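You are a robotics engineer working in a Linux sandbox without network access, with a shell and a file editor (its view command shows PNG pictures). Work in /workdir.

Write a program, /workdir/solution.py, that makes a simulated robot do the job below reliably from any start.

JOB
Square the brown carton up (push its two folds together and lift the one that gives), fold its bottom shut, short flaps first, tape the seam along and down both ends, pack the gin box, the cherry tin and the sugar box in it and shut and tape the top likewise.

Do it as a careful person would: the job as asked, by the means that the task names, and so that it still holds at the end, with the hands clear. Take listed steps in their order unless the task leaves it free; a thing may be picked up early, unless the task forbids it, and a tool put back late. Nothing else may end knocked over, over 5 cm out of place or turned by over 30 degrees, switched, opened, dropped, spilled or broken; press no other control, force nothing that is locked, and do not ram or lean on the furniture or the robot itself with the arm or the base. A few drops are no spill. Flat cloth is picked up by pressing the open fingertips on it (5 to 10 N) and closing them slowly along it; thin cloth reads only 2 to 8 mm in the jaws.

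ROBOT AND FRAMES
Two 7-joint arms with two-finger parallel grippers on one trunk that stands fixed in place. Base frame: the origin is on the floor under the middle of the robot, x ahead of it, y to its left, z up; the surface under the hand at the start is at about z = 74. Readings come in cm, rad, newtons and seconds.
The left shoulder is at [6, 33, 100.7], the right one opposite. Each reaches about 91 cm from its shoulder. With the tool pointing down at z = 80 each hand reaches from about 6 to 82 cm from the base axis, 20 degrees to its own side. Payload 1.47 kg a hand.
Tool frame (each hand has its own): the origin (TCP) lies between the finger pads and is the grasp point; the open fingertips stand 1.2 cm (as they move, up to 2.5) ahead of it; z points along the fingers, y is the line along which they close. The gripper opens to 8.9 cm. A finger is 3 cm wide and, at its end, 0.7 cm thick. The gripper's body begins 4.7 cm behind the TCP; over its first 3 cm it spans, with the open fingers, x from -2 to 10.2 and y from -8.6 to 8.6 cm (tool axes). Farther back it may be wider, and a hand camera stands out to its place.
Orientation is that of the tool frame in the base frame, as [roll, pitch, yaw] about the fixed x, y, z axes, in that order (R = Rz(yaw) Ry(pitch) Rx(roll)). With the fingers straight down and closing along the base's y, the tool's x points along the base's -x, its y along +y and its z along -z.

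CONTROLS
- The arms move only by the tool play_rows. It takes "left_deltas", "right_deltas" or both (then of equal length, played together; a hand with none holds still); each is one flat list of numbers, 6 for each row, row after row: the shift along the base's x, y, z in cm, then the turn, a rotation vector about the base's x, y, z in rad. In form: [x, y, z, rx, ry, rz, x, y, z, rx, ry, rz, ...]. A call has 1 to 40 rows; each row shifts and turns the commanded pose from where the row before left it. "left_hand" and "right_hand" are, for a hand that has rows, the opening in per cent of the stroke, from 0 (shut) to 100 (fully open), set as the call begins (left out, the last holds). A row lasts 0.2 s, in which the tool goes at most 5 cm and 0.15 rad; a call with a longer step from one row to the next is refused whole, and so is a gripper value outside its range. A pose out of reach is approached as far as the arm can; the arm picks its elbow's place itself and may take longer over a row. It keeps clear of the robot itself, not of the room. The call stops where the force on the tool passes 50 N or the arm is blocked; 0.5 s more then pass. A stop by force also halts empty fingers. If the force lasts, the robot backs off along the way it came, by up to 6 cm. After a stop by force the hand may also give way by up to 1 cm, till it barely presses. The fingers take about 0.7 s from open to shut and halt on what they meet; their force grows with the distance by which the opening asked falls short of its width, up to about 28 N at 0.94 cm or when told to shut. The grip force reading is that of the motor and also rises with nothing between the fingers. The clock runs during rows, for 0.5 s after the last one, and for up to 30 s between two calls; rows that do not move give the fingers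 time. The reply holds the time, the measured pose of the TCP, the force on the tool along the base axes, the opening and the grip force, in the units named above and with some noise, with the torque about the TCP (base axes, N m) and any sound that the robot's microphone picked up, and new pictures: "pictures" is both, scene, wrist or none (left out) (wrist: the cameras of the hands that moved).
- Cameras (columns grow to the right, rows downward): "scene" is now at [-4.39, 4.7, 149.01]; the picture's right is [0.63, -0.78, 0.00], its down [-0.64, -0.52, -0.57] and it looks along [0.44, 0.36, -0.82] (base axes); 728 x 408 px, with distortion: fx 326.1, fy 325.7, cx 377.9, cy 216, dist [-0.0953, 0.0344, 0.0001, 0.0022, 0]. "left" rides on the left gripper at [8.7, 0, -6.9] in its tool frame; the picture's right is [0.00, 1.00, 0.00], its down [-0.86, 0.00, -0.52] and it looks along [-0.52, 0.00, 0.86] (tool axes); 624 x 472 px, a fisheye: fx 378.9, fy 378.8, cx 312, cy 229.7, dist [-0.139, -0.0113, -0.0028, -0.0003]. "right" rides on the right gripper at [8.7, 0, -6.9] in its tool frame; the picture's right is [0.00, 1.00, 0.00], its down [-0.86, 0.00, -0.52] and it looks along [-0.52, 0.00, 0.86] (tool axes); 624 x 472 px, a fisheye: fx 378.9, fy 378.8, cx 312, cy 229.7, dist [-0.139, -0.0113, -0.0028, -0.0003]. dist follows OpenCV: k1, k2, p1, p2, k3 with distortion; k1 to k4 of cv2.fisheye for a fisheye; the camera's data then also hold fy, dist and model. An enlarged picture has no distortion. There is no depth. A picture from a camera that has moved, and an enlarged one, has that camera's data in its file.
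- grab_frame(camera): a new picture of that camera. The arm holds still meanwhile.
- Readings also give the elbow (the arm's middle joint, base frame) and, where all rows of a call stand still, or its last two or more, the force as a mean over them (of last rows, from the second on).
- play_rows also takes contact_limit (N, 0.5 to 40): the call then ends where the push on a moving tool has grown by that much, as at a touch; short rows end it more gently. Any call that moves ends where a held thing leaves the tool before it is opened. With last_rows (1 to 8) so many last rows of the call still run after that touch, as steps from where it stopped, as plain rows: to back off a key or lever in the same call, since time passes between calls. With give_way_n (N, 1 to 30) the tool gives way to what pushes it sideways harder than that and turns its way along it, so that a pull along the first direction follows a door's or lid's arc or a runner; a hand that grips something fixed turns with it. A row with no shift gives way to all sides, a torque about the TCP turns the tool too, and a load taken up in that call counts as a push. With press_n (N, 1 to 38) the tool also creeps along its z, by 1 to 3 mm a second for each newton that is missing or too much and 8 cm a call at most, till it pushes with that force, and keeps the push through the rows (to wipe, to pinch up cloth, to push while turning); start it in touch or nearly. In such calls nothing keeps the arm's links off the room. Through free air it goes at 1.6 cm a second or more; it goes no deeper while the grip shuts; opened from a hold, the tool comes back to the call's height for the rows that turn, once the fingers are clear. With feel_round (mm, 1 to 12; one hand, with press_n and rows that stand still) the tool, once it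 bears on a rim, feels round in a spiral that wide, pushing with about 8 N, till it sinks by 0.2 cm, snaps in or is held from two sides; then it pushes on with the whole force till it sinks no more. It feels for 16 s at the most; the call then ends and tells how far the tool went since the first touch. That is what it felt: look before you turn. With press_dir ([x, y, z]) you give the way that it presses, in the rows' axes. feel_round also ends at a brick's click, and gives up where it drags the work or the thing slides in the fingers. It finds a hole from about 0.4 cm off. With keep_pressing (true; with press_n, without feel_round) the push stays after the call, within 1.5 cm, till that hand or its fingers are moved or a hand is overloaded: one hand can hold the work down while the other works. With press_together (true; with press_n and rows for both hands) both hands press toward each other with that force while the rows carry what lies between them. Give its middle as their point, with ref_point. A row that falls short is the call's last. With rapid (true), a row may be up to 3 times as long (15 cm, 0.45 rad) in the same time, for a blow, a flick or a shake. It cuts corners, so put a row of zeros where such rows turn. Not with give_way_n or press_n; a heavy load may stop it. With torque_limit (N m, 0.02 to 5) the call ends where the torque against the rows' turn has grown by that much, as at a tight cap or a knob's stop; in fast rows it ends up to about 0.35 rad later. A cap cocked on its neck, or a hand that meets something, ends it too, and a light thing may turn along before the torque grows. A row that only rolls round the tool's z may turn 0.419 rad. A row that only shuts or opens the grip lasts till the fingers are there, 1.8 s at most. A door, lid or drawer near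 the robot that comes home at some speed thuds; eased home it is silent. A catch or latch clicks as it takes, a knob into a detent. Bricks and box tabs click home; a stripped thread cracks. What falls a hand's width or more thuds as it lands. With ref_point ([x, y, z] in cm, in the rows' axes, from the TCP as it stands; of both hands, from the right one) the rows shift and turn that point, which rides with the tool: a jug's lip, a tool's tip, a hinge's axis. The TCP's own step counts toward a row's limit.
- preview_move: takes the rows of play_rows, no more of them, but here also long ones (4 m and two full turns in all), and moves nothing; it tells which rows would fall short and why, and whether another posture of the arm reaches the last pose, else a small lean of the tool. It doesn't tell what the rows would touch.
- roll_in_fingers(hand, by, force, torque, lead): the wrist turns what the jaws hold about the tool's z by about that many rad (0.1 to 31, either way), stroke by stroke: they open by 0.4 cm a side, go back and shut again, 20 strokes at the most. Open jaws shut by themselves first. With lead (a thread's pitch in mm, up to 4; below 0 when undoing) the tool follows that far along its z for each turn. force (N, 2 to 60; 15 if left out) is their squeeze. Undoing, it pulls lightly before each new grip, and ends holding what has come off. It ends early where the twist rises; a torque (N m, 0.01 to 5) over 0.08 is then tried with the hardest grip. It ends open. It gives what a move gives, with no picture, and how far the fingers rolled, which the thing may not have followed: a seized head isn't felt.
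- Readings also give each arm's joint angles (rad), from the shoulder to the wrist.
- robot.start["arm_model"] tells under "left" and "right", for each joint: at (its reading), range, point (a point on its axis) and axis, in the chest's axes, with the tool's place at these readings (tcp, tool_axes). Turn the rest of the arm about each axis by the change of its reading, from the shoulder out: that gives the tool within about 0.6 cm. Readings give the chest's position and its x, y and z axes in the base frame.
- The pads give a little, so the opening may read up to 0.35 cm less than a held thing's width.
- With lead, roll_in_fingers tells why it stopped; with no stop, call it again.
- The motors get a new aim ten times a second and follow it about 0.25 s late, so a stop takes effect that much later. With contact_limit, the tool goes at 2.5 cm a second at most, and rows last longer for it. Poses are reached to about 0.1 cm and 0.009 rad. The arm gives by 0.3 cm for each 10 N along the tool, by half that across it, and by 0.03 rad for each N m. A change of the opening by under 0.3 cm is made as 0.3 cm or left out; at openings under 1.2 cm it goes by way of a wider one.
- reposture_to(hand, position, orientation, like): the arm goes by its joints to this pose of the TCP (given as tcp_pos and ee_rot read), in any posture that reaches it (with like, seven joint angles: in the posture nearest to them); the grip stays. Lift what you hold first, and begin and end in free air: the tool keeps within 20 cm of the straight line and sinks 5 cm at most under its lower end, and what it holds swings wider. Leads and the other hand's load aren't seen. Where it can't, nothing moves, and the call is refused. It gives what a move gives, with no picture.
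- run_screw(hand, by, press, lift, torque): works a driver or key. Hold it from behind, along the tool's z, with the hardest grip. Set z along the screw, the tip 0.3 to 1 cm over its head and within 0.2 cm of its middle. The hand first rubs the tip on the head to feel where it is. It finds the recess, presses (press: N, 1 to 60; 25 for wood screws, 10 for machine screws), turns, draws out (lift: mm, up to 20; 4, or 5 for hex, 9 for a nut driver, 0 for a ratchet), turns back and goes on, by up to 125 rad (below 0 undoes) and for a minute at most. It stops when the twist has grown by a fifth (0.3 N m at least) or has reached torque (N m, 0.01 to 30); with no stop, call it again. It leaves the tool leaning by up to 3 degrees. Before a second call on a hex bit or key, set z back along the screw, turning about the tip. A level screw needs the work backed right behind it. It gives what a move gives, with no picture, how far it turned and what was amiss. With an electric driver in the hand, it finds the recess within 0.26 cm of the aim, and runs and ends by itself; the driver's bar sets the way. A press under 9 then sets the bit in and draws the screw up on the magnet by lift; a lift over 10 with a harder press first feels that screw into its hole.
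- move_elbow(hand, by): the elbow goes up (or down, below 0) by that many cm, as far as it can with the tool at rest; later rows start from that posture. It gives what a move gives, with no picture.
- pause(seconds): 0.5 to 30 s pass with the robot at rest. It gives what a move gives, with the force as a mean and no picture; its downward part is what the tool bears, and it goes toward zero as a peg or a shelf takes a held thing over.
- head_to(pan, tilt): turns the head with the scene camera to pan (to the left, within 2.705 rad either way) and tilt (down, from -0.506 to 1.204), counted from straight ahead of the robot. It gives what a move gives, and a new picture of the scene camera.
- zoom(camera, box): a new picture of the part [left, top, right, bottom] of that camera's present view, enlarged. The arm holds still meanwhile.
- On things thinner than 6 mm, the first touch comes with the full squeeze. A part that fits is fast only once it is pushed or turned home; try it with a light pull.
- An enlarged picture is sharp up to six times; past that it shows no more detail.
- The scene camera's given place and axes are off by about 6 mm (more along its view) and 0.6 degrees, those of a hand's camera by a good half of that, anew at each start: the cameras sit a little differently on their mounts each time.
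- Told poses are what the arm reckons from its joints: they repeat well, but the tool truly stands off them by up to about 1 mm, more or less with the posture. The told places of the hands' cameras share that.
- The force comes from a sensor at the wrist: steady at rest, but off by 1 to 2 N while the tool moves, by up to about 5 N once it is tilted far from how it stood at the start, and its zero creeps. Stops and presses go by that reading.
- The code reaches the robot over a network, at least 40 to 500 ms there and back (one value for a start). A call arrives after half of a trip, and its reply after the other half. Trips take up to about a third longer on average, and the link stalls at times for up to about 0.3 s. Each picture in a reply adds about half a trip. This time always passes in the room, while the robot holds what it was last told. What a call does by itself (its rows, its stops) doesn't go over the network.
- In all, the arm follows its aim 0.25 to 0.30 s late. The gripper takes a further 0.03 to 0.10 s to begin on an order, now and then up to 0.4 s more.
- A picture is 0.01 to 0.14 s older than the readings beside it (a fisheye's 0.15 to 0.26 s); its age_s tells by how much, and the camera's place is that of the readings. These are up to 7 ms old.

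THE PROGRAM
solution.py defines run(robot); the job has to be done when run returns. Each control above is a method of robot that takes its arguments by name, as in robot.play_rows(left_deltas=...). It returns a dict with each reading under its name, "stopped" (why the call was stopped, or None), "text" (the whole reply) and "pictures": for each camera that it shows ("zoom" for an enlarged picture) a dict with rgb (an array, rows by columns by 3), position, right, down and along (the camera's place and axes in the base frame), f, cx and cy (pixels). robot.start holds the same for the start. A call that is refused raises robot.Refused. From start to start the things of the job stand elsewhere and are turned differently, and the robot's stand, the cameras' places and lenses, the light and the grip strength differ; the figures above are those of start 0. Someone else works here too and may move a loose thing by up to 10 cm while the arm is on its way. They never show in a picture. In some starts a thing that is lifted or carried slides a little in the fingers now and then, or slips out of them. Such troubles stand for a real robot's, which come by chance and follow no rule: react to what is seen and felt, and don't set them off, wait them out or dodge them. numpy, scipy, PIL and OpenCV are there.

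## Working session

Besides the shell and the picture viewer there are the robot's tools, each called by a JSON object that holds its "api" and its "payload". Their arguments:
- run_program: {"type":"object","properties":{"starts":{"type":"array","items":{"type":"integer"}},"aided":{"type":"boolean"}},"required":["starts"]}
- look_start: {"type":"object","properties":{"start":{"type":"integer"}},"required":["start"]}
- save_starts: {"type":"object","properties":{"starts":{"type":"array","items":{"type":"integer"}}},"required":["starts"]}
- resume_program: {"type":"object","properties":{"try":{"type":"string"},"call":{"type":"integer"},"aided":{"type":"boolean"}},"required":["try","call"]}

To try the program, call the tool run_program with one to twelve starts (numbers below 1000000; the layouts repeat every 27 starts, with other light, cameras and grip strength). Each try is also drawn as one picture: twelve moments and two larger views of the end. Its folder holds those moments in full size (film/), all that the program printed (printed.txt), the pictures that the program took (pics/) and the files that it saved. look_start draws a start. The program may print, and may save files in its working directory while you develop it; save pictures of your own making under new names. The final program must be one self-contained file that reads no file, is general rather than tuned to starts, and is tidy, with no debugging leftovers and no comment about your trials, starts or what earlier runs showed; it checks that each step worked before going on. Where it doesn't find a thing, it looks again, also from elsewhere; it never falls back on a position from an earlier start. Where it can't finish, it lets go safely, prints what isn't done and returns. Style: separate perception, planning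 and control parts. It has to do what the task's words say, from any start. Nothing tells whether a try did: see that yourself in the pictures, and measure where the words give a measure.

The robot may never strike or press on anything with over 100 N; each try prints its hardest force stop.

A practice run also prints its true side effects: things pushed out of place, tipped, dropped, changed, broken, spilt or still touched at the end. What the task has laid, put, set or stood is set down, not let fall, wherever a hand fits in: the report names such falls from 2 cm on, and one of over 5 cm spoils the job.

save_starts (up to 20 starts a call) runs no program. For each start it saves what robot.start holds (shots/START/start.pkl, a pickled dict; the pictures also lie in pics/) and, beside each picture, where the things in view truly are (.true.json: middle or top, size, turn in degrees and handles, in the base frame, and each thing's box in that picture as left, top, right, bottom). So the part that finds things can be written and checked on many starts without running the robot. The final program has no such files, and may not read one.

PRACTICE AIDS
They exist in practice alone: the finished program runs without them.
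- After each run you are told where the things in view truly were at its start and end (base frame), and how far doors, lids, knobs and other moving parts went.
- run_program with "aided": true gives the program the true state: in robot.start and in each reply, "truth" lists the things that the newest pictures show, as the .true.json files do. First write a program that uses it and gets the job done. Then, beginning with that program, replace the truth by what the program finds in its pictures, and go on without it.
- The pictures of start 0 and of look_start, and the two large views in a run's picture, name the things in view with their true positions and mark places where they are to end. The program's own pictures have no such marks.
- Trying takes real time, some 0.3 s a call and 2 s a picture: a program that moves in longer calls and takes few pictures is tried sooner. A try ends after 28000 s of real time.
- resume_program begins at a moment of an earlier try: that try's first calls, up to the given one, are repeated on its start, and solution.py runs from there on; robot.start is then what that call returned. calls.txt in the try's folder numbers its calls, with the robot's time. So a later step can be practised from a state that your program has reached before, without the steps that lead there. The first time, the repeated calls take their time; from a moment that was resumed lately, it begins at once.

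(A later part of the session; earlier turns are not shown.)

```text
truly, at the end (base frame, cm): brown carton middle [55.6, -6.6, 87.1], turned -13.0 degrees; gin box middle [74.7, 40.0, 75.7], turned -42.0 degrees; brown carton inside top [57.5, 1.3, 91.6], turned -13.0 degrees; cherry tin middle [62.3, 44.8, 76.0], turned 44.0 degrees; sugar box middle [54.1, 35.9, 75.7], turned -90.0 degrees; brown carton front bottom flap middle [56.3, -3.7, 94.9], turned to 48.0 degrees (shut 90.0, open 0.0); brown carton back bottom flap middle [59.3, 6.2, 94.9], turned to 48.5 degrees (shut 90.0, open 0.0); brown carton left bottom flap middle [49.9, 2.9, 91.8], turned to 89.6 degrees (shut 90.0, open 0.0); brown carton right bottom flap middle [65.8, -0.4, 91.8], turned to 89.7 degrees (shut 90.0, open 0.0); brown carton left wall middle [45.9, 4.0, 87.1], turned to 87.6 degrees (shut 90.0, open 0.0); brown carton back wall middle [60.0, 9.2, 87.1], turned to 92.4 degrees (shut 90.0, open 0.0); brown carton right wall middle [69.7, -1.5, 87.1], turned to 87.6 degrees (shut 90.0, open 0.0); brown carton front top flap middle [55.6, -6.6, 78.0], turned to -0.1 degrees (shut 90.0, open 0.0); brown carton left top flap middle [45.9, 4.0, 78.4], turned to 0.1 degrees (shut 90.0, open 0.0); brown carton back top flap middle [60.0, 9.1, 78.0], turned to 0.5 degrees (shut 90.0, open 0.0); brown carton right top flap middle [69.6, -1.5, 78.4], turned to 0.5 degrees (shut 90.0, open 0.0)
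truly, parts that move: brown carton back bottom flap turns from 90 (shut) to 0 (open) degrees: 0 at the start, 0 to 90 on the way, 48.5 at the end; brown carton front bottom flap turns from 90 (shut) to 0 (open) degrees: 0 at the start, -0.2 to 89.6 on the way, 48 at the end; brown carton left bottom flap turns from 90 (shut) to 0 (open) degrees: 0 at the start, 0 to 147.2 on the way, 89.6 at the end; brown carton back wall turns from 90 (shut) to 0 (open) degrees: 178 at the start, 45 to 178 on the way, 92.4 at the end; brown carton left wall turns from 90 (shut) to 0 (open) degrees: 2 at the start, 2 to 135 on the way, 87.6 at the end; brown carton left top flap turns from 90 (shut) to 0 (open) degrees: 0 at the start, 0 to 0.1 on the way, 0.1 at the end; brown carton back top flap turns from 90 (shut) to 0 (open) degrees: 0 at the start, 0 to 1.1 on the way, 0.5 at the end; brown carton front top flap turns from 90 (shut) to 0 (open) degrees: 0 at the start, -1.8 to 0.3 on the way, -0.1 at the end
SOUND 126 heard: thud
Beginning a step anew: the tape gun does not reach down to the table.
Beginning a step anew: the tape gun does not reach down to the table.
Beginning a step anew: the tape gun does not reach down to the table.
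Beginning a step anew: the tape gun does not reach down to the table.
Beginning a step anew: the tape gun does not reach down to the table.
Beginning a step anew: the tape gun does not reach down to the table.
Beginning a step anew: the tape gun does not reach down to the table.
SOUND 217 heard: thud
Beginning a step anew: a move did not get to its end: stopped in row 8 (right hand): the held thing left the tool; the commanded pose is now the measured one.
Beginning a step anew: the tape gun is not to be seen.
FAILED exp
END after 5 fold_long_flaps call 248 real 932

start 15: the program ran to its end; ended at 856 s after 415 calls; force stops 0; side effects: kit taper on the floor; picture: runs/083_start15/film.png
truly, at the start (base frame, cm): gin box middle [72.2, 42.8, 75.7], turned 170.0 degrees; brown carton inside top [62.0, 18.3, 82.3], turned -109.0 degrees; cherry tin middle [59.4, 36.4, 76.0], turned 153.0 degrees; sugar box middle [58.4, 45.0, 75.7], turned -3.0 degrees; brown carton back bottom flap middle [52.3, 4.7, 75.1], turned to 0.0 degrees (shut 90.0, open 0.0); brown carton right bottom flap middle [51.4, 0.8, 74.5], turned to -0.0 degrees (shut 90.0, open 0.0); brown carton back wall middle [61.0, 1.7, 75.1], turned to 178.0 degrees (shut 90.0, open 0.0); brown carton back top flap middle [69.6, -1.3, 75.1], turned to 0.0 degrees (shut 90.0, open 0.0); brown carton front bottom flap middle [57.6, 19.8, 74.2], turned to 0.0 degrees (shut 90.0, open 0.0); brown carton left bottom flap middle [59.3, 23.5, 74.8], turned to 0.0 degrees (shut 90.0, open 0.0); brown carton left wall middle [67.6, 20.6, 74.8], turned to 2.0 degrees (shut 90.0, open 0.0); brown carton front top flap middle [74.9, 13.8, 74.2], turned to 0.0 degrees (shut 90.0, open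 0.0)
truly, at the end (base frame, cm): brown carton middle [57.4, -9.5, 87.1], turned -19.0 degrees; gin box middle [72.2, 42.8, 75.7], turned 170.0 degrees; brown carton inside top [60.0, -1.7, 91.6], turned -19.0 degrees; cherry tin middle [59.4, 36.4, 76.0], turned 153.0 degrees; sugar box middle [58.4, 45.0, 75.7], turned -3.0 degrees; brown carton front bottom flap middle [58.4, -6.6, 94.9], turned to 48.3 degrees (shut 90.0, open 0.0); brown carton back bottom flap middle [62.3, 2.9, 94.9], turned to 48.5 degrees (shut 90.0, open 0.0); brown carton left bottom flap middle [52.6, 0.6, 91.8], turned to 89.7 degrees (shut 90.0, open 0.0); brown carton right bottom flap middle [68.1, -4.3, 91.8], turned to 89.7 degrees (shut 90.0, open 0.0); brown carton left wall middle [48.8, 2.1, 87.1], turned to 87.6 degrees (shut 90.0, open 0.0); brown carton back wall middle [63.3, 5.8, 87.1], turned to 92.4 degrees (shut 90.0, open 0.0); brown carton right wall middle [71.9, -5.7, 87.1], turned to 87.6 degrees (shut 90.0, open 0.0); brown carton left top flap middle [48.8, 2.1, 78.4], turned to 0.0 degrees (shut 90.0, open 0.0); brown carton front top flap middle [57.4, -9.4, 78.0], turned to 0.9 degrees (shut 90.0, open 0.0); brown carton back top flap middle [63.3, 5.8, 78.0], turned to 0.4 degrees (shut 90.0, open 0.0); brown carton right top flap middle [71.9, -5.8, 78.4], turned to -0.0 degrees (shut 90.0, open 0.0)
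truly, parts that move: brown carton back bottom flap turns from 90 (shut) to 0 (open) degrees: 0 at the start, 0 to 89.9 on the way, 48.5 at the end; brown carton right bottom flap turns from 90 (shut) to 0 (open) degrees: -0 at the start, -0 to 150 on the way, 89.7 at the end; brown carton back wall turns from 90 (shut) to 0 (open) degrees: 178 at the start, 45 to 178 on the way, 92.4 at the end; brown carton back top flap turns from 90 (shut) to 0 (open) degrees: 0 at the start, 0 to 0.6 on the way, 0.4 at the end; brown carton front bottom flap turns from 90 (shut) to 0 (open) degrees: 0 at the start, -0.2 to 89.8 on the way, 48.3 at the end; brown carton left bottom flap turns from 90 (shut) to 0 (open) degrees: 0 at the start, 0 to 148.9 on the way, 89.7 at the end; brown carton left wall turns from 90 (shut) to 0 (open) degrees: 2 at the start, 2 to 135 on the way, 87.6 at the end; brown carton front top flap turns from 90 (shut) to 0 (open) degrees: 0 at the start, 0 to 1 on the way, 0.9 at the end
Beginning a step anew: the tape gun is not between the fingers.
Beginning a step anew: the tape gun is not between the fingers.
TRUE MOVE 186 red tape gun [ 69.  -27.4  76.9] [ 67.1 -26.6  76.9] -3.0 180
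TRUE MOVE 187 red tape gun [ 67.1 -26.6  76.9] [ 65.3 -26.   76.9] -3.0 179
TRUE MOVE 188 red tape gun [ 65.3 -26.   76.9] [ 63.3 -25.2  76.9] -3.0 180
TRUE MOVE 189 red tape gun [ 63.3 -25.2  76.9] [ 61.6 -24.6  76.9] -3.0 180
TRUE MOVE 190 red tape gun [ 61.6 -24.6  76.9] [ 59.6 -23.9  76.9] -3.0 180
TRUE MOVE 191 red tape gun [ 59.6 -23.9  76.9] [ 57.9 -23.2  76.9] -3.0 180
The gun has to swing [-0.02 -0.12  0.06  2.44 -0.78  0.05  0.83]
The gun is back 0 549.9
SOUND 265 heard: thud, thud
Beginning a step anew: the tape gun is not to be seen.
Beginning a step anew: the tape gun is not to be seen.
Beginning a step anew: the tape gun is not to be seen.
Beginning a step anew: the tape gun is not to be seen.
Beginning a step anew: the tape gun is not to be seen.
Beginning a step anew: the tape gun is not to be seen.
Beginning a step anew: the tape gun is not to be seen.
Beginning a step anew: the tape gun is not to be seen.
Beginning a step anew: the tape gun is not to be seen.
FAILED exp
END after 5 fold_long_flaps call 415 real 1102

start 17: the program ran to its end; ended at 960 s after 452 calls; force stops 0; side effects: none; picture: runs/083_start17/film.png
truly, at the start (base frame, cm): brown carton middle [50.8, 13.4, 74.2], turned -75.0 degrees; gin box middle [72.8, 44.0, 75.7], turned -76.0 degrees; brown carton inside top [46.5, 12.3, 82.3], turned -75.0 degrees; cherry tin middle [44.6, 40.4, 76.0], turned 12.0 degrees; sugar box middle [44.5, 32.6, 75.7], turned -3.0 degrees; brown carton back bottom flap middle [46.1, -4.4, 75.1], turned to 0.0 degrees (shut 90.0, open 0.0); brown carton front bottom flap middle [41.9, 11.0, 74.2], turned to 0.0 degrees (shut 90.0, open 0.0); brown carton back wall middle [54.9, -2.0, 75.1], turned to 178.0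 degrees (shut 90.0, open 0.0); brown carton left bottom flap middle [41.3, 15.0, 74.8], turned to 0.0 degrees (shut 90.0, open 0.0); brown carton left wall middle [49.7, 17.3, 74.8], turned to 2.0 degrees (shut 90.0, open 0.0); brown carton back top flap middle [63.8, 0.4, 75.1], turned to 0.0 degrees (shut 90.0, open 0.0); brown carton front top flap middle [59.6, 15.8, 74.2], turned to 0.0 degrees (shut 90.0, open 0.0); brown carton left top flap middle [58.2, 19.6, 74.8], turned to 0.0 degrees (shut 90.0, open 0.0); red tape gun middle [58.6, -20.3, 76.9], turned 3.0 degrees
truly, at the end (base frame, cm): brown carton middle [50.4, -2.3, 87.1], turned 2.0 degrees; gin box middle [72.8, 44.0, 75.7], turned -76.0 degrees; brown carton inside top [50.1, 5.8, 91.6], turned 2.0 degrees; cherry tin middle [44.6, 40.4, 76.0], turned 12.0 degrees; sugar box middle [44.5, 32.6, 75.7], turned -3.0 degrees; red tape gun middle [60.4, -19.9, 78.6], turned 33.0 degrees; bar caddy middle [62.4, -46.5, 76.9], turned -90.0 degrees; brown carton front top flap middle [50.4, -2.3, 78.0], turned to 0.4 degrees (shut 90.0, open 0.0); brown carton front bottom flap middle [50.3, 0.6, 95.0], turned to 47.3 degrees (shut 90.0, open 0.0); brown carton left top flap middle [38.3, 5.5, 78.4], turned to 0.0 degrees (shut 90.0, open 0.0); brown carton right top flap middle [62.6, 6.2, 78.4], turned to -0.0 degrees (shut 90.0, open 0.0); brown carton left wall middle [38.3, 5.5, 87.1], turned to 87.7 degrees (shut 90.0, open 0.0); brown carton left bottom flap middle [42.3, 5.5, 91.9], turned to 89.2 degrees (shut 90.0, open 0.0); brown carton right wall middle [62.6, 6.2, 87.1], turned to 87.7 degrees (shut 90.0, open 0.0); brown carton right bottom flap middle [58.5, 6.2, 91.9], turned to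 88.8 degrees (shut 90.0, open 0.0); brown carton back top flap middle [50.5, 14.0, 78.0], turned to 0.4 degrees (shut 90.0, open 0.0)
truly, parts that move: brown carton back bottom flap turns from 90 (shut) to 0 (open) degrees: 0 at the start, -1.5 to 90 on the way, 47.3 at the end; brown carton front bottom flap turns from 90 (shut) to 0 (open) degrees: 0 at the start, -1.5 to 90 on the way, 47.3 at the end; brown carton back wall turns from 90 (shut) to 0 (open) degrees: 178 at the start, 45 to 178 on the way, 92.3 at the end; brown carton left bottom flap turns from 90 (shut) to 0 (open) degrees: 0 at the start, 0 to 151.3 on the way, 89.2 at the end; brown carton left wall turns from 90 (shut) to 0 (open) degrees: 2 at the start, 2 to 135 on the way, 87.7 at the end; brown carton back top flap turns from 90 (shut) to 0 (open) degrees: 0 at the start, 0 to 0.4 on the way, 0.4 at the end; brown carton front top flap turns from 90 (shut) to 0 (open) degrees: 0 at the start, 0 to 0.5 on the way, 0.4 at the end; brown carton left top flap turns from 90 (shut) to 0 (open) degrees: 0 at the start, 0 to 0 on the way, 0 at the end
 144 red tape gun [ 58.5 -24.7  78.6] [ 58.1 -23.3  78.6] 24.0 90
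TRUE MOVE 145 red tape gun [ 58.1 -23.3  78.6] [ 57.7 -22.   78.6] 29.0 90
TRUE MOVE 146 red tape gun [ 57.7 -22.   78.6] [ 57.3 -20.6  78.6] 33.0 90
TRUE MOVE 147 red tape gun [ 57.3 -20.6  78.6] [ 56.9 -19.2  78.6] 38.0 90
Beginning a step anew: the tape gun is not between the fingers.
Beginning a step anew: the tape gun is not between the fingers.
TRUE MOVE 197 red tape gun [ 56.  -17.8  78.6] [ 57.  -18.3  78.6] 37.0 90
TRUE MOVE 198 red tape gun [ 57.  -18.3  78.6] [ 57.9 -18.9  78.6] 34.0 90
Beginning a step anew: the tape gun is not between the fingers.
TRUE MOVE 234 red tape gun [ 59.3 -18.9  78.6] [ 59.5 -20.   78.6] 29.0 90
TRUE MOVE 235 red tape gun [ 59.5 -20.   78.6] [ 59.7 -21.1  78.6] 25.0 90
Beginning a step anew: the tape gun is not between the fingers.
TRUE MOVE 267 red tape gun [ 60.4 -20.   78.6] [ 58.9 -21.1  78.6] 28.0 90
TRUE MOVE 269 red tape gun [ 58.9 -21.1  78.6] [ 57.5 -22.4  78.6] 28.0 90
Beginning a step anew: the tape gun is not between the fingers.
TRUE MOVE 301 red tape gun [ 58.2 -21.4  78.6] [ 59.5 -20.8  78.6] 29.0 90
TRUE MOVE 303 red tape gun [ 59.5 -20.8  78.6] [ 60.7 -20.4  78.6] 29.0 90
TRUE MOVE 304 red tape gun [ 60.7 -20.4  78.6] [ 62.1 -19.9  78.6] 29.0 90
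Beginning a step anew: the tape gun is not between the fingers.
TRUE MOVE 337 red tape gun [ 62.8 -18.8  78.6] [ 61.4 -19.9  78.6] 31.0 90
TRUE MOVE 339 red tape gun [ 61.4 -19.9  78.6] [ 59.9 -21.2  78.6] 31.0 90
TRUE MOVE 341 red tape gun [ 59.9 -21.2  78.6] [ 60.9 -21.1  78.6] 30.0 90
Beginning a step anew: the tape gun is not between the fingers.
TRUE MOVE 372 red tape gun [ 60.7 -20.2  78.6] [ 59.3 -21.3  78.6] 32.0 90
TRUE MOVE 373 red tape gun [ 59.3 -21.3  78.6] [ 57.8 -22.6  78.6] 32.0 90
TRUE MOVE 375 red tape gun [ 57.8 -22.6  78.6] [ 58.9 -22.5  78.6] 31.0 90
Beginning a step anew: the tape gun is not between the fingers.
TRUE MOVE 405 red tape gun [ 58.7 -21.7  78.6] [ 60.3 -20.5  78.6] 33.0 90
TRUE MOVE 406 red tape gun [ 60.3 -20.5  78.6] [ 61.8 -19.3  78.6] 33.0 90
TRUE MOVE 408 red tape gun [ 61.8 -19.3  78.6] [ 62.9 -19.2  78.6] 32.0 90
Beginning a step anew: the tape gun is not between the fingers.
TRUE MOVE 438 red tape gun [ 62.6 -18.3  78.6] [ 61.2 -19.5  78.6] 33.0 90
TRUE MOVE 440 red tape gun [ 61.2 -19.5  78.6] [ 59.7 -20.8  78.6] 33.0 90
TRUE MOVE 442 red tape gun [ 59.7 -20.8  78.6] [ 60.7 -20.7  78.6] 32.0 90
FAILED exp
END after 5 fold_long_flaps call 452 real 1217
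```

```bash
cd /workdir && ls src && wc -l src/*.py && ls runs | tail -15
```

```text
dbg.py
final.py
mk.sh
p0_base.py
p1_see.py
p2_arm.py
p3_plan.py
p4_control.py
p5_job.py
p6_run.py
   126 src/dbg.py
    28 src/final.py
    94 src/p0_base.py
   471 src/p1_see.py
   211 src/p2_arm.py
   557 src/p3_plan.py
   259 src/p4_control.py
   817 src/p5_job.py
    16 src/p6_run.py
  2579 total
082_start21
082_start22
082_start24
083_start0
083_start14
083_start15
083_start17
083_start18
083_start21
083_start22
083_start23
083_start26
083_start5
083_start6
083_start9
```

```bash
cd /workdir && cat src/p5_job.py
```

```text
# ================================================================ the job

TRIES = 10   # for each step


class Job:
    """The steps of the job. Each can be begun anew after a Trouble."""

    def __init__(self, robot):
        self.hands, self.eyes = Hands(robot), Eyes(robot)
        self.shape, self.spot = FLAT, None    # the carton
        self.seen_clearly = None              # its spot as last seen with the arms out of the way
        self.things = {}                      # where the goods and the tape gun lie, or were taken from
        self.seen_twice = None                # the spot of one of them that a second search has borne out
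        self.packed, self.mirror = [], None   # the goods in the carton, and which way round their pattern lies
        self.gun_home = None                  # where the tape gun has to go back to
        self.gun_misses = 0                   # how often in a row the hand has failed to take hold of it

    @property
    def room(self):
        return self.hands.room

    # ---- getting about

    def obstacles(self):
        """What an arm has to stay out of when it swings: the low things on the table, and the carton."""
        out = [Bulk(Spot(self.room.front + 45, 0, 0), (50, 200), 6)]
        if self.spot is not None:
            size = np.abs(self.shape.points).max(0)
            out.append(Bulk(self.spot, size[:2], size[2]))
        return out

    def swing(self, hand, way):
        self.hands.swing(hand, way, self.obstacles())

    def park(self, *hands):
        for hand in hands or HANDS:
            if gap(self.hands.aim[hand], PARK[hand])[0] > 2 and self.hands.holds(hand) != GUN:
                self.swing(hand, [PARK[hand]])

    def choose(self, plan, choices, enough=3):
        """The first choice whose plan leaves the arms enough room, or else the one that leaves most."""
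        margins = []
        for choice in choices:
            margins.append(self.hands.margin(ways_of(plan(choice))))
            if margins[-1] > enough:
                break
        log('choose', np.array(margins))
        return choices[int(np.argmax(margins))]

    def approach(self, plan, choices):
        """Brings the hands to the start of the best plan(choice), for where the carton is then; gives the choice."""
        for _ in range(3):
            choice = self.choose(plan, choices)
            ways = ways_of(plan(choice))
            for hand in HANDS:
                if hand not in ways:
                    self.park(hand)
            for hand, way in ways.items():
                self.swing(hand, way)
            expected = self.spot
            self.find_carton()
            start = {hand: way[:1] for hand, way in ways_of(plan(choice)).items()}
            off = max(gap(self.hands.aim[hand], way[0])[0] for hand, way in start.items())
            if off < 4 and abs(self.spot.yaw - expected.yaw) < 10:
                if off > 0.6:
                    self.hands.move(start)
                return choice
        raise Trouble('the carton does not stay in its place')

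    def withdraw(self):
        """Lets go of the carton and takes the hands clear of it."""
        hands = self.hands
        top = TABLE + max(bulk.top for bulk in self.obstacles())
        for hand in HANDS:
            if not hands.holds(hand) and hands.shut[hand]:
                hands.grip(hand, hands.width(hand) + 2)
        hands.move({hand: [relieved(hands.aim[hand], hands.force(hand))] for hand in HANDS})
        with suppress(Trouble):
            hands.ease({hand: [lifted(hands.aim[hand], top + REACHES[hands.holds(hand)])] for hand in HANDS}, 20)
        self.park()

    def let_go(self):
        """Sets down whatever the hands hold and takes them away."""
        for action in (self.withdraw, self.put_good_back, self.put_gun_back, self.park):
            try:
                action()
            except Trouble as trouble:
                print(f'While letting go: {trouble}.')

    # ---- looking

    def look(self, candidates, reach=11, swing=30):
        """How well each (shape, spot) fits, near that spot, to what the head camera sees."""
        points = np.vstack([spot.world(shape.points) for shape, spot in candidates])
        size, middle = np.ptp(points, axis=0), (points.min(0) + points.max(0)) / 2
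        view = self.eyes.head(block(size + (2 * reach, 2 * reach, 0), middle))
        return [fit(view, shape, spot, reach, swing, self.hands.balls()) for shape, spot in candidates]

    def look_at_table(self):
        return self.eyes.head(block((66, 100, 6), (self.room.front + 23, self.room.left - 43, TABLE + 3)))

    def find_carton(self):
        """Looks where the carton is. With the arms in the picture, that may only show that it is still there."""
        [match] = self.look([(self.shape, self.spot)])
        check(self, match)
        doubtful = match.hidden > 0.2 or self.spot is self.seen_clearly
        if doubtful and match.kept > 0.85 and (match.hidden > 0.2 or match.spot.distance(self.spot) < 2):
            return
        if doubtful or match.quality < 0.75:
            self.stand_back()
        else:
            self.spot = match.spot

    def stand_back(self):
        """Takes the hands away, for a clear look at the carton."""
        self.park()
        for reach, swing, needed in ((11, 30, 0.75), (20, 80, 0.6)):
            [match] = self.look([(self.shape, self.spot)], reach, swing)
            check(self, match)
            if match.quality > needed:
                self.spot = self.seen_clearly = match.spot
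                return
        self.eyes.turn_head()
        raise Trouble('the carton is not to be seen in the shape that it should have')

    def identify(self, candidates):
        """Takes the carton to have that one of the (shape, spot) candidates which explains the picture best."""
        matches = self.look(candidates)
        best = int(np.argmax([match.weight() for match in matches]))
        log('identify', best, matches[best].spot, np.array([m.quality for m in matches]), np.array([m.cover / matches[best].cover for m in matches]))
        self.shape, near = candidates[best]
        self.spot = matches[best].spot if matches[best].quality > 0.75 else near

    def confirm(self, after, target):
        """Makes sure that the carton has taken on the shape after, near the target."""
        self.identify([(after, target), (self.shape, self.spot)])
        if self.shape is not after:
            raise Trouble('the carton has stayed as it was')

    def look_round(self):
        """Takes note of things that have been moved."""
        view = self.look_at_table()
        for name, spot in self.things.items():
            match = fit(view, SHAPES[name], spot, 12, 45)
            if match.quality > 0.8 and match.spot.distance(spot) > 1:
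                log('MOVED', name, spot, match.spot, match.quality)
                self.things[name] = match.spot

    def views_for(self, name):
        """Views in which to search for a thing: from the head, then from above the likeliest places."""
        self.park()
        yield self.look_at_table()
        hand = 'right' if name == GUN else 'left'
        for spot in (self.things[name], self.spot):
            self.swing(hand, [look_pose([spot.foot], self.room, -90 * SIDES[hand], self.obstacles())])
            self.hands.grip(hand, STROKE)
            yield self.eyes.wrist(hand)

    def locate(self, name):
        """Searches for a thing that is not where it was; gives the shape in which it is seen."""
        glimpses = []
        for view in self.views_for(name):
            match = find_thing(view, name, self.room, 16)
            if name == GUN:
                match = max(match, fit(view, ON_SIDE, match.spot, 4, 20), key=Match.weight)
                glimpses.append(find_roll(view, self.room, self.spot))
            log('find', name, match.spot, match.quality, 'upturned' * (match.shape is UPTURNED), 'on side' * (match.shape is ON_SIDE))
            if match.quality - match.hidden > 0.55:
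                break
        else:
            match = max(glimpses, key=lambda glimpse: glimpse.quality - glimpse.hidden, default=match)
            log('find roll', match.spot, match.quality)
            if match.quality - match.hidden < 0.7:
                raise Trouble(f'the {name} is not to be seen')
        self.things[name] = match.spot
        return match.shape

    def sight(self, hand, name):
        """Looks at a thing from the hand that hovers over it. True if it still lies about where it was thought to."""
        expected = self.things[name]
        match = fit(self.eyes.wrist(hand), SHAPES[name], expected, 3, 12)
        log('sight', name, expected, match.spot, match.quality, match.hidden)
        off, trusted = match.spot.distance(expected), expected is self.seen_twice
        self.seen_twice = None
        if match.quality > (0.7 if name == GUN else 0.3 + 0.1 * off) and match.hidden < 0.3 and off < 3.5:
            self.things[name] = match.spot
            return off < 1.5
        if trusted:
            return True
        shape = self.locate(name)
        if self.things[name].distance(expected) < 0.7:
            self.seen_twice = self.things[name]
        if name == GUN:
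            self.set_gun_right(shape)
        return False

    def find_all(self):
        """Finds the table, the flat carton, the goods and the tape gun with the head camera."""
        room = self.hands.room = find_room(self.eyes.head())
        self.eyes.edges = room.front, room.left
        view = self.look_at_table()
        for name in SHAPES:
            match = find_thing(view, name, room)
            if match.quality < 0.55:
                raise Trouble(f'the {name} is not to be seen')
            self.things[name] = match.spot
        near = search(view, FLAT, (room.front - 8, room.back), (room.left - 80, room.left - 10))
        self.spot = fit(view, FLAT, near, 6, 45).spot
        return [('scene', view, name, middle_of(name, spot)) for name, spot in self.things.items()]

    def survey(self):
        """Finds everything, and sets the cameras right by seeing the same things from several sides."""
        self.park()
        self.eyes.fix = dict.fromkeys(self.eyes.fix, np.zeros(6))
        self.eyes.turn_head()
        sightings, first, depth_errors = self.find_all(), dict(self.things), []
        for hand, names in (('left', GOODS), ('right', [GUN])):
            for camera_side in (90, -90):
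                points = [middle_of(name, first[name]) for name in names]
                self.swing(hand, [look_pose(points, self.room, camera_side, self.obstacles())])
                self.hands.grip(hand, STROKE)
                view = self.eyes.wrist(hand)
                for name in names:
                    match = fit(view, SHAPES[name], first[name], 5, 10)
                    if match.quality > 0.8:
                        sightings.append((hand, view, name, middle_of(name, match.spot)))
                        depth_errors += [depth_error(view, match.spot)] if name == GUN else []
            self.park(hand)
        sightings += self.find_all()
        if any(first[name].distance(spot) > 1 for name, spot in self.things.items()):
            raise Trouble('something was moved while the cameras were being set')
        log('sightings', len(sightings))
        self.eyes.fix = calibrate(sightings, depth_errors)
        self.find_all()
        self.gun_home = self.things[GUN]
        check_all(self)

    # ---- making up the carton

    def slide_flat(self):
        """Slides the flat carton to where the hands have room at its folds."""
        hands = self.hands
        for _ in range(2):
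            target = flat_target(self.spot, self.room, bulks(self.things))
            log('flat', self.spot, target)
            if target is self.spot:
                return
            planned_from = self.spot
            pitch = self.approach(lambda pitch: plan_slide(self.spot, target, pitch), (0, 10, 20))
            if self.spot.distance(planned_from) < 2:
                plan = plan_slide(self.spot, target, pitch)
                hands.move(plan['near'], grip=dict(left=0, right=0))
                hands.ease(plan['down'])
                hands.drag(plan['slide'], 6)
                hands.move(plan['up'])
                self.spot = target
                self.find_carton()
            self.look_round()

    def raise_walls(self, pitch):
        hands, plan = self.hands, plan_square(self.shape, self.spot, pitch)
        hands.move(plan['near'], grip=dict(left=0, right=0))
        hands.ease(plan['down'])
        zero = hands.forces()
        hands.move(plan['push'], step=0.5)
        show(hands, 'push')
        if hands.squeeze(self.spot.across, zero) < 6 * squeezed(self.shape.angle):
            raise Trouble('the folds are not between the hands')
        hands.move(plan['lift'], step=1.0)
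        show(hands, 'lift'); truth(hands)
        plan = plan_square(self.shape, self.spot, pitch, hands.press(['right'], -Z, 14, 2.0, zero)['right'])
        show(hands, 'pressed'); truth(hands)
        hands.move(plan['leave'], step=2.0)
        show(hands, 'leave'); truth(hands)
        hands.move(plan['bend'], step=1.0)
        show(hands, 'bend'); truth(hands)
        if (hands.force('right') - zero['right'])[2] < 5:
            raise Trouble('the fold has slipped from the finger')
        hands.wait(6)
        hands.move(plan['back'], step=2)

    def square(self):
        if self.shape is FLAT:
            self.slide_flat()
        planned_from = self.spot
        pitch = self.approach(lambda pitch: plan_square(self.shape, self.spot, pitch), (0, 6, 12, 18))
        if self.spot.distance(planned_from) > 2:
            raise Trouble('the carton was moved')
        try:
            self.raise_walls(pitch)
            self.confirm(Carton(LYING, OPEN, OPEN), squared_spot(self.shape, self.spot))
        except Trouble:
            self.withdraw()
            self.identify([(shape, self.spot) for shape in [FLAT, *map(Sleeve, range(6, 79, 3))]])
            raise

    def tip(self, after, target):
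        """Sets the carton down at the target; tipped a quarter turn forward if after, its shape then, is another."""
        hands = self.hands
        angle, pitches = (0, (0, 12, 24)) if after is self.shape else (90, (60, 70, 50, 42, 34, 26, 78, 18))
        pitch = self.approach(lambda pitch: plan_tip(self.shape, self.spot, target, pitch, angle), pitches)
        plan = plan_tip(self.shape, self.spot, target, pitch, angle)
        hands.ease(plan['down'], grip=dict(left=CLAMP, right=CLAMP))
        zero = hands.forces()
        hands.move(plan['clamp'], step=0.5)
        show(hands, 'clamp')
        if hands.squeeze(self.spot.across, zero) < 4:
            raise Trouble('the carton is not between the hands')
        try:
            hands.move(plan['turn'], step=2, turn_step=0.1, carrying=True)
            hands.move(plan['lower'], step=0.5)
            show(hands, 'lower')
< truncated lines 314-497 >
...f, stance):
        """Lays the tape gun so that the hand can take it up for work."""
        if stance is ON_SIDE or stance is ROLL_ALONE or self.gun_misses > 1:
            self.gun_misses = min(self.gun_misses, 1)
            self.shove_gun(stance)
            stance = self.locate(GUN)
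        if stance is ON_SIDE or stance is ROLL_ALONE:
            raise Trouble('the tape gun does not lie flat in the open')
        if stance is UPTURNED or not self.can_take_gun():
            self.hoist_gun(stance)
            self.lay_gun_out()

    def set_gun_down(self, down):
        """Lowers the tape gun till the table bears it, and lets go. It may hang lower than it was grasped."""
        hands, zero = self.hands, self.hands.forces()
        hands.move(down, contact_limit=8)
        hands.press(['right'], -Z, 4, 2 + gap(hands.aim['right'], down['right'][-1])[0], zero)
        show(hands, 'laid')
        hands.release('right', 5.5)

    def hover_over_gun(self):
        """Brings the right hand over the tape gun, in a posture for taping, and sees that the gun lies ready there."""
        for _ in range(4):
            taking = ways_of(plan_gun(self.things[GUN], self.room))['right'][1:]
            whole = taking + ways_of(plan_tape(self.shape, self.spot))['right']
            self.swing('right', whole if self.hands.margin(dict(right=whole)) > 0 else taking)
            self.hands.grip('right', 5.5)
            if self.sight('right', GUN):
                return
        raise Trouble('the tape gun does not stay in its place')

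    def take_gun(self):
        """Takes the tape gun up; gives its seat in the hand."""
        hands = self.hands
        if self.gun_misses > 1:
            self.set_gun_right(self.locate(GUN))
        self.hover_over_gun()
        plan = plan_gun(self.things[GUN], self.room)
        hands.move(plan['near'])
        self.gun_misses += 1
        hands.ease(dict(right=plan['behind']['right'] + plan['down']['right']), 5, slack=1.2)
        hands.press(['right'], -Z, 4, 1.6)
        hands.move(dict(right=[shifted(hands.aim['right'], Z * 0.33)]))    # the fingertips advance as they close
        hands.take('right', GUN, GUN_LOAD)
        self.gun_misses = 0
        show(hands, 'gripped')
        seat = self.gun_seat()
        hands.move(plan['up'], step=2.5)
        return seat

    def carry_gun(self, way):
        """Takes the gun to the start of the way: straight there, unless the arm needs another posture for the way."""
        if self.hands.can_follow('right', way):
            self.hands.move(dict(right=way[:1]), step=2.5, turn_step=0.1)
        else:
            log('The gun has to swing', self.hands.joints('right'))
            self.swing('right', way)

    def ready_gun(self):
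        """Brings the gun beside the carton; gives the force read in free air, with it slanted and upright."""
        weights, plan = [], plan_tape(self.shape, self.spot)
        self.carry_gun(ways_of(plan)['right'])
        for stage in ('slanted', 'upright'):
            self.hands.move(plan[stage], step=2.5, turn_step=0.1, rest=3)
            weights.append((self.hands.aim['right'][1] @ GRASP_AXES.T, self.hands.force('right')))
        log('weights', weights[0][1], weights[1][1], self.hands.joints('right')); slip(self.hands)
        return weights

    def tape(self):
        """Holds the long flaps shut and lays a strip up the far wall, along the seam and down the near wall."""
        hands = self.hands
        self.put_gun_back()
        self.stand_back()
        if hands.margin(ways_of(plan_tape(self.shape, self.spot))) < -2:
            self.tip(self.shape, self.taping_place())
            self.stand_back()
        seat = self.take_gun()
        roller = Roller(hands, self.ready_gun())
        pitch = self.approach(lambda pitch: plan_hold(self.shape, self.spot, pitch), (18, 26, 10))
        hold, plan = plan_hold(self.shape, self.spot, pitch), plan_tape(self.shape, self.spot)
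        track = seam_track(self.shape, self.spot)
        hands.grip('left', 6)
        zero = hands.forces()
        hands.ease(hold['down'], 25)
        hands.ease(hold['shut'], 25, grip=dict(left=4))
        hands.press(['left'], -Z, 12, 1.0, zero)
        show(hands, 'held'); truth(hands)
        hands.move(plan['above'], step=2)
        slide = self.gun_seat() - seat
        log('seat', seat, slide)
        if not hands.holds('right') or np.hypot(slide[0] / 1.5, slide[2]) > 0.9:
            raise Trouble('the tape gun has slid in the fingers')
        hands.ease(plan['enter'], 4)
        if not roller.feel(track['far_wall'][:1]):
            raise Trouble('the roller does not meet the carton')
        hands.heard('rip')
        roller.feel(track['far_wall'][1:])
        roller.climb(track['far_edge'])
        begun = hands.heard('rip')
        roller.feel(track['start'])
        self.shape = self.shape.with_flaps(SHUT)
        hands.move(hold['lift'], step=1.0, grip=dict(left=4.6))
        hands.move(hold['aside'], step=1.5, grip=dict(left=0))
        hands.press(['left'], -Z, 10, 3.0)
        show(hands, 'aside'); truth(hands); slip(hands)
        roller.feel(track['seam'])
        roller.run(track['near_edge'])
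        roller.feel(track['near_wall'])
        slip(hands)
        cut = hands.heard('snap') or any(roller.run([mark]) or hands.heard('snap') for mark in track['cut'])
        self.leave_seam()
        hands.move(hold['up'])
        if not (begun and cut):
            raise Trouble('the tape was not cut' if begun else 'the tape did not take on the far wall')
        self.check_tape()

    def leave_seam(self):
        """Takes the gun off the carton, by a way that does not wind the arm up."""
        hands = self.hands
        ways = [plan_tape(self.shape, self.spot, way_out)['leave']['right'] for way_out in EXITS]
        home = ways_of(plan_gun(self.gun_home, self.room))['right']
        way = best_way(hands.arms['right'], hands.aim['right'], hands.joints('right'), ways, home, self.room)
        hands.move(dict(right=way), step=2, turn_step=0.1)
        log('left', hands.joints('right'))

    def check_tape(self):
        self.stand_back()
        if min(taped_share(self.eyes.head(self.spot.world(self.shape.points * 1.2)), self.shape, self.spot)) < 0.7:
            raise Trouble('the strip is not all there')

    def put_gun_back(self):
        """Lays the gun down in its place, if the hand holds it. It may hang lower than it was grasped."""
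        hands = self.hands
        if not hands.holds('right'):
            return
        if hands.load('right') is HANGING:
            return self.lay_gun_out()
        self.things[GUN] = self.gun_home
        plan = plan_gun(self.gun_home, self.room)
        way = ways_of(plan)['right']
        if hands.arms['right'].would_touch(hands.joints('right'), [hands.aim['right'], way[0]], self.obstacles()[1:]):
            hands.move(plan_tape(self.shape, self.spot)['slanted'], step=2.5, turn_step=0.1)
        self.carry_gun(way)
        hands.move(plan['over'], step=2.5)
        slip(hands)
        self.set_gun_down(plan['down'])
        hands.move({'right': plan['over']['right'][1:]})

    def return_gun(self, near=3.5, aligned=20):
        """Lays the gun where it was taken from; takes it up again unless it lies that near there and aligned."""
        for _ in range(4):
            laid = self.hands.holds('right') and self.hands.load('right') is GUN_LOAD
            self.put_gun_back()
            if not (laid and self.sight('right', GUN)):
                self.hover_over_gun()
            gun, home = self.things[GUN], self.gun_home
            off = np.linalg.norm(gun.world(ROLL * 0.7) - home.world(ROLL * 0.7))
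            if off < near and abs(wrap(gun.yaw - home.yaw)) < aligned:
                return
            self.take_gun()
        raise Trouble('the tape gun is not back in its place')

    def lay_gun_aside(self):
        """Till the gun is needed again, it is enough that it lies out of the way."""
        self.return_gun(near=7, aligned=45)

    # ---- packing

    def tip_on_end(self):
        self.look_round()
        target = packing_target(self.room, bulks(self.things))
        self.tip(Carton(ON_END, OPEN, SHUT), Spot(max(target.x, 48), target.y, 0))

    def tip_upright(self):
        self.tip(Carton(LENGTHWISE, OPEN, SHUT), packing_target(self.room, bulks(self.things)))

    def around(self, name):
        """All that stands round a good."""
        others = {other: spot for other, spot in self.things.items() if other != name}
        return bulks(others) + fixtures(self.room) + self.obstacles()[1:]

    def choose_grasp(self, name, spot, needed):
        """A way to take a good up at the spot that leaves the hand and the arm the needed room, if there is one."""
        for grasp in grasps(name, spot, self.around(name), needed)[:6]:
            if self.hands.margin(ways_of(plan_pick(name, grasp))) > 0.6 + needed:
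                return grasp

    def choose_drag(self, name):
        """Which good to slide where, for the hand to get at the named one."""
        spot = self.things[name]
        for target in drag_targets(name, spot, self.room, self.around(name)):
            if self.choose_grasp(name, target, 1.5):
                return name, target
        for other in sorted(set(self.things) - {name, GUN}, key=lambda other: spot.distance(self.things[other])):
            start = self.things[other]
            for target in drag_targets(other, start, self.room, self.around(other)):
                if target.distance(spot) > start.distance(spot) + 7:
                    return other, target
        raise Trouble(f'there is no getting at the {name}')

    def drag(self, name, target):
        hands = self.hands
        log('drag', name, self.things[name], target)
        slants = [(lean, pitch) for lean in (10, 22) for pitch in (10, 22, 34, 44)]
        slant = self.choose(lambda slant: plan_drag(name, self.things[name], target, *slant), slants)
        plan = plan_drag(name, self.things[name], target, *slant)
        self.swing('left', ways_of(plan)['left'])
        hands.move(plan['over'], grip=dict(left=STROKE))
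        if self.sight('left', name):
            plan = plan_drag(name, self.things[name], target, *slant)
            hands.move(plan['near'], grip=dict(left=0), rest=3)
            hands.ease(plan['down'], 5, slack=1.0)
            hands.drag(plan['slide'], 6)
            self.things[name] = target
            hands.move(plan['up'])

    def pick(self, name):
        """Takes a good up, after making room for the hand if need be."""
        hands, opening = self.hands, GOODS[name][1] + 1.5
        for _ in range(8):
            grasp = self.choose_grasp(name, self.things[name], 0.4)
            log('grasp', name, grasp)
            if grasp is None:
                self.drag(*self.choose_drag(name))
                continue
            plan = plan_pick(name, grasp)
            self.swing('left', ways_of(plan)['left'])
            hands.move(plan['over'], grip=dict(left=opening))
            if self.sight('left', name):
                break
            if self.in_carton(name):
                return
        else:
            raise Trouble(f'the {name} could not be got at')
        seen = self.things[name]
        self.things[name] = Spot(seen.x, seen.y, grasp.yaw + wrap(seen.yaw - grasp.yaw, SHAPES[name].period))
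        plan = plan_pick(name, self.things[name])
        hands.move(plan['near'])
        hands.ease(plan['down'], 5)
        hands.take('left', name)
        hands.move(plan['up'])
        show(hands, 'picked'); in_hand(self, name)

    def put_good_back(self):
        hands, name = self.hands, self.hands.holds('left')
        if name is None:
            return
        plan = plan_pick(name, self.things[name])
        self.swing('left', ways_of(plan)['left'])
        hands.move(plan['over'])
        hands.move(plan['down'], contact_limit=4)
        hands.release('left', GOODS[name][1] + 1.5)
        hands.move(plan['up'])

    def place(self, name):
        hands = self.hands
        self.approach(lambda _: plan_place(name, self.spot, self.mirror), [None])
        in_hand(self, name)
        plan = plan_place(name, self.spot, self.mirror)
        hands.move(plan['near'])
        hands.ease(plan['down'], 5, slack=1.5)
        show(hands, 'down')
        if not hands.holds('left'):
            raise Trouble(f'the {name} has slipped out')
        hands.release('left', GOODS[name][1] + 0.6)
        hands.move(plan['up'], step=2)
        self.things[name] = slot(name, self.spot, self.mirror)
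        share = share_seen(self.eyes.wrist('left'), name, self.things[name], FLOOR)
        log('seen', share); goods(self)
        if share < 0.2:
            self.locate(name)

    def pack(self, name):
        self.put_good_back()
        self.stand_back()
        if self.mirror is None:
            self.mirror = max(MIRRORS, key=lambda mirror: min(
                self.hands.margin(ways_of(plan_place(good, self.spot, mirror))) for good in SLOTS))
        if not self.in_carton(name):
            self.pick(name)
        if self.hands.holds('left'):
            self.place(name)
        if not self.in_carton(name):
            raise Trouble(f'the {name} is not in the carton')
        del self.things[name]
        self.packed.append(name)

    def in_carton(self, name):
        return np.all(np.abs(self.spot.local(self.things[name].foot)[:2]) < (LONG, SHORT))

    def parts(self):
        """The parts of the job in their order, each with its steps."""
        return [
            ('finding the things', [self.survey]),
            ('squaring the carton up', [self.square]),
            ('folding its bottom shut', [self.stand_up, self.fold_short_flaps, self.turn_for_taping,
                                         self.fold_long_flaps]),
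            ('taping its bottom', [self.tape]),
            ('laying the tape gun aside', [self.lay_gun_aside]),
            ('turning it over', [self.tip_on_end, self.tip_upright]),
            *[(f'packing the {name}', [partial(self.pack, name)]) for name in SLOTS],
            ('folding its top shut', [self.turn_for_folding, self.fold_short_flaps, self.turn_for_taping,
                                      partial(self.fold_long_flap, 'right'), partial(self.fold_long_flap, 'left')]),
            ('taping its top', [self.tape]),
            ('putting the tape gun back', [self.return_gun]),
            ('taking the hands away', [self.park]),
        ]

    def achieve(self, step):
        """Does a step, and begins it anew if it runs into trouble."""
        for attempt in range(1, TRIES + 1):
            try:
                if attempt > 1:
                    self.withdraw()
                return step()
            except (Trouble, self.hands.robot.Refused) as trouble:
                if attempt == TRIES:
                    raise
                print(f'Beginning a step anew: {trouble}.')
                troubled(self)
```

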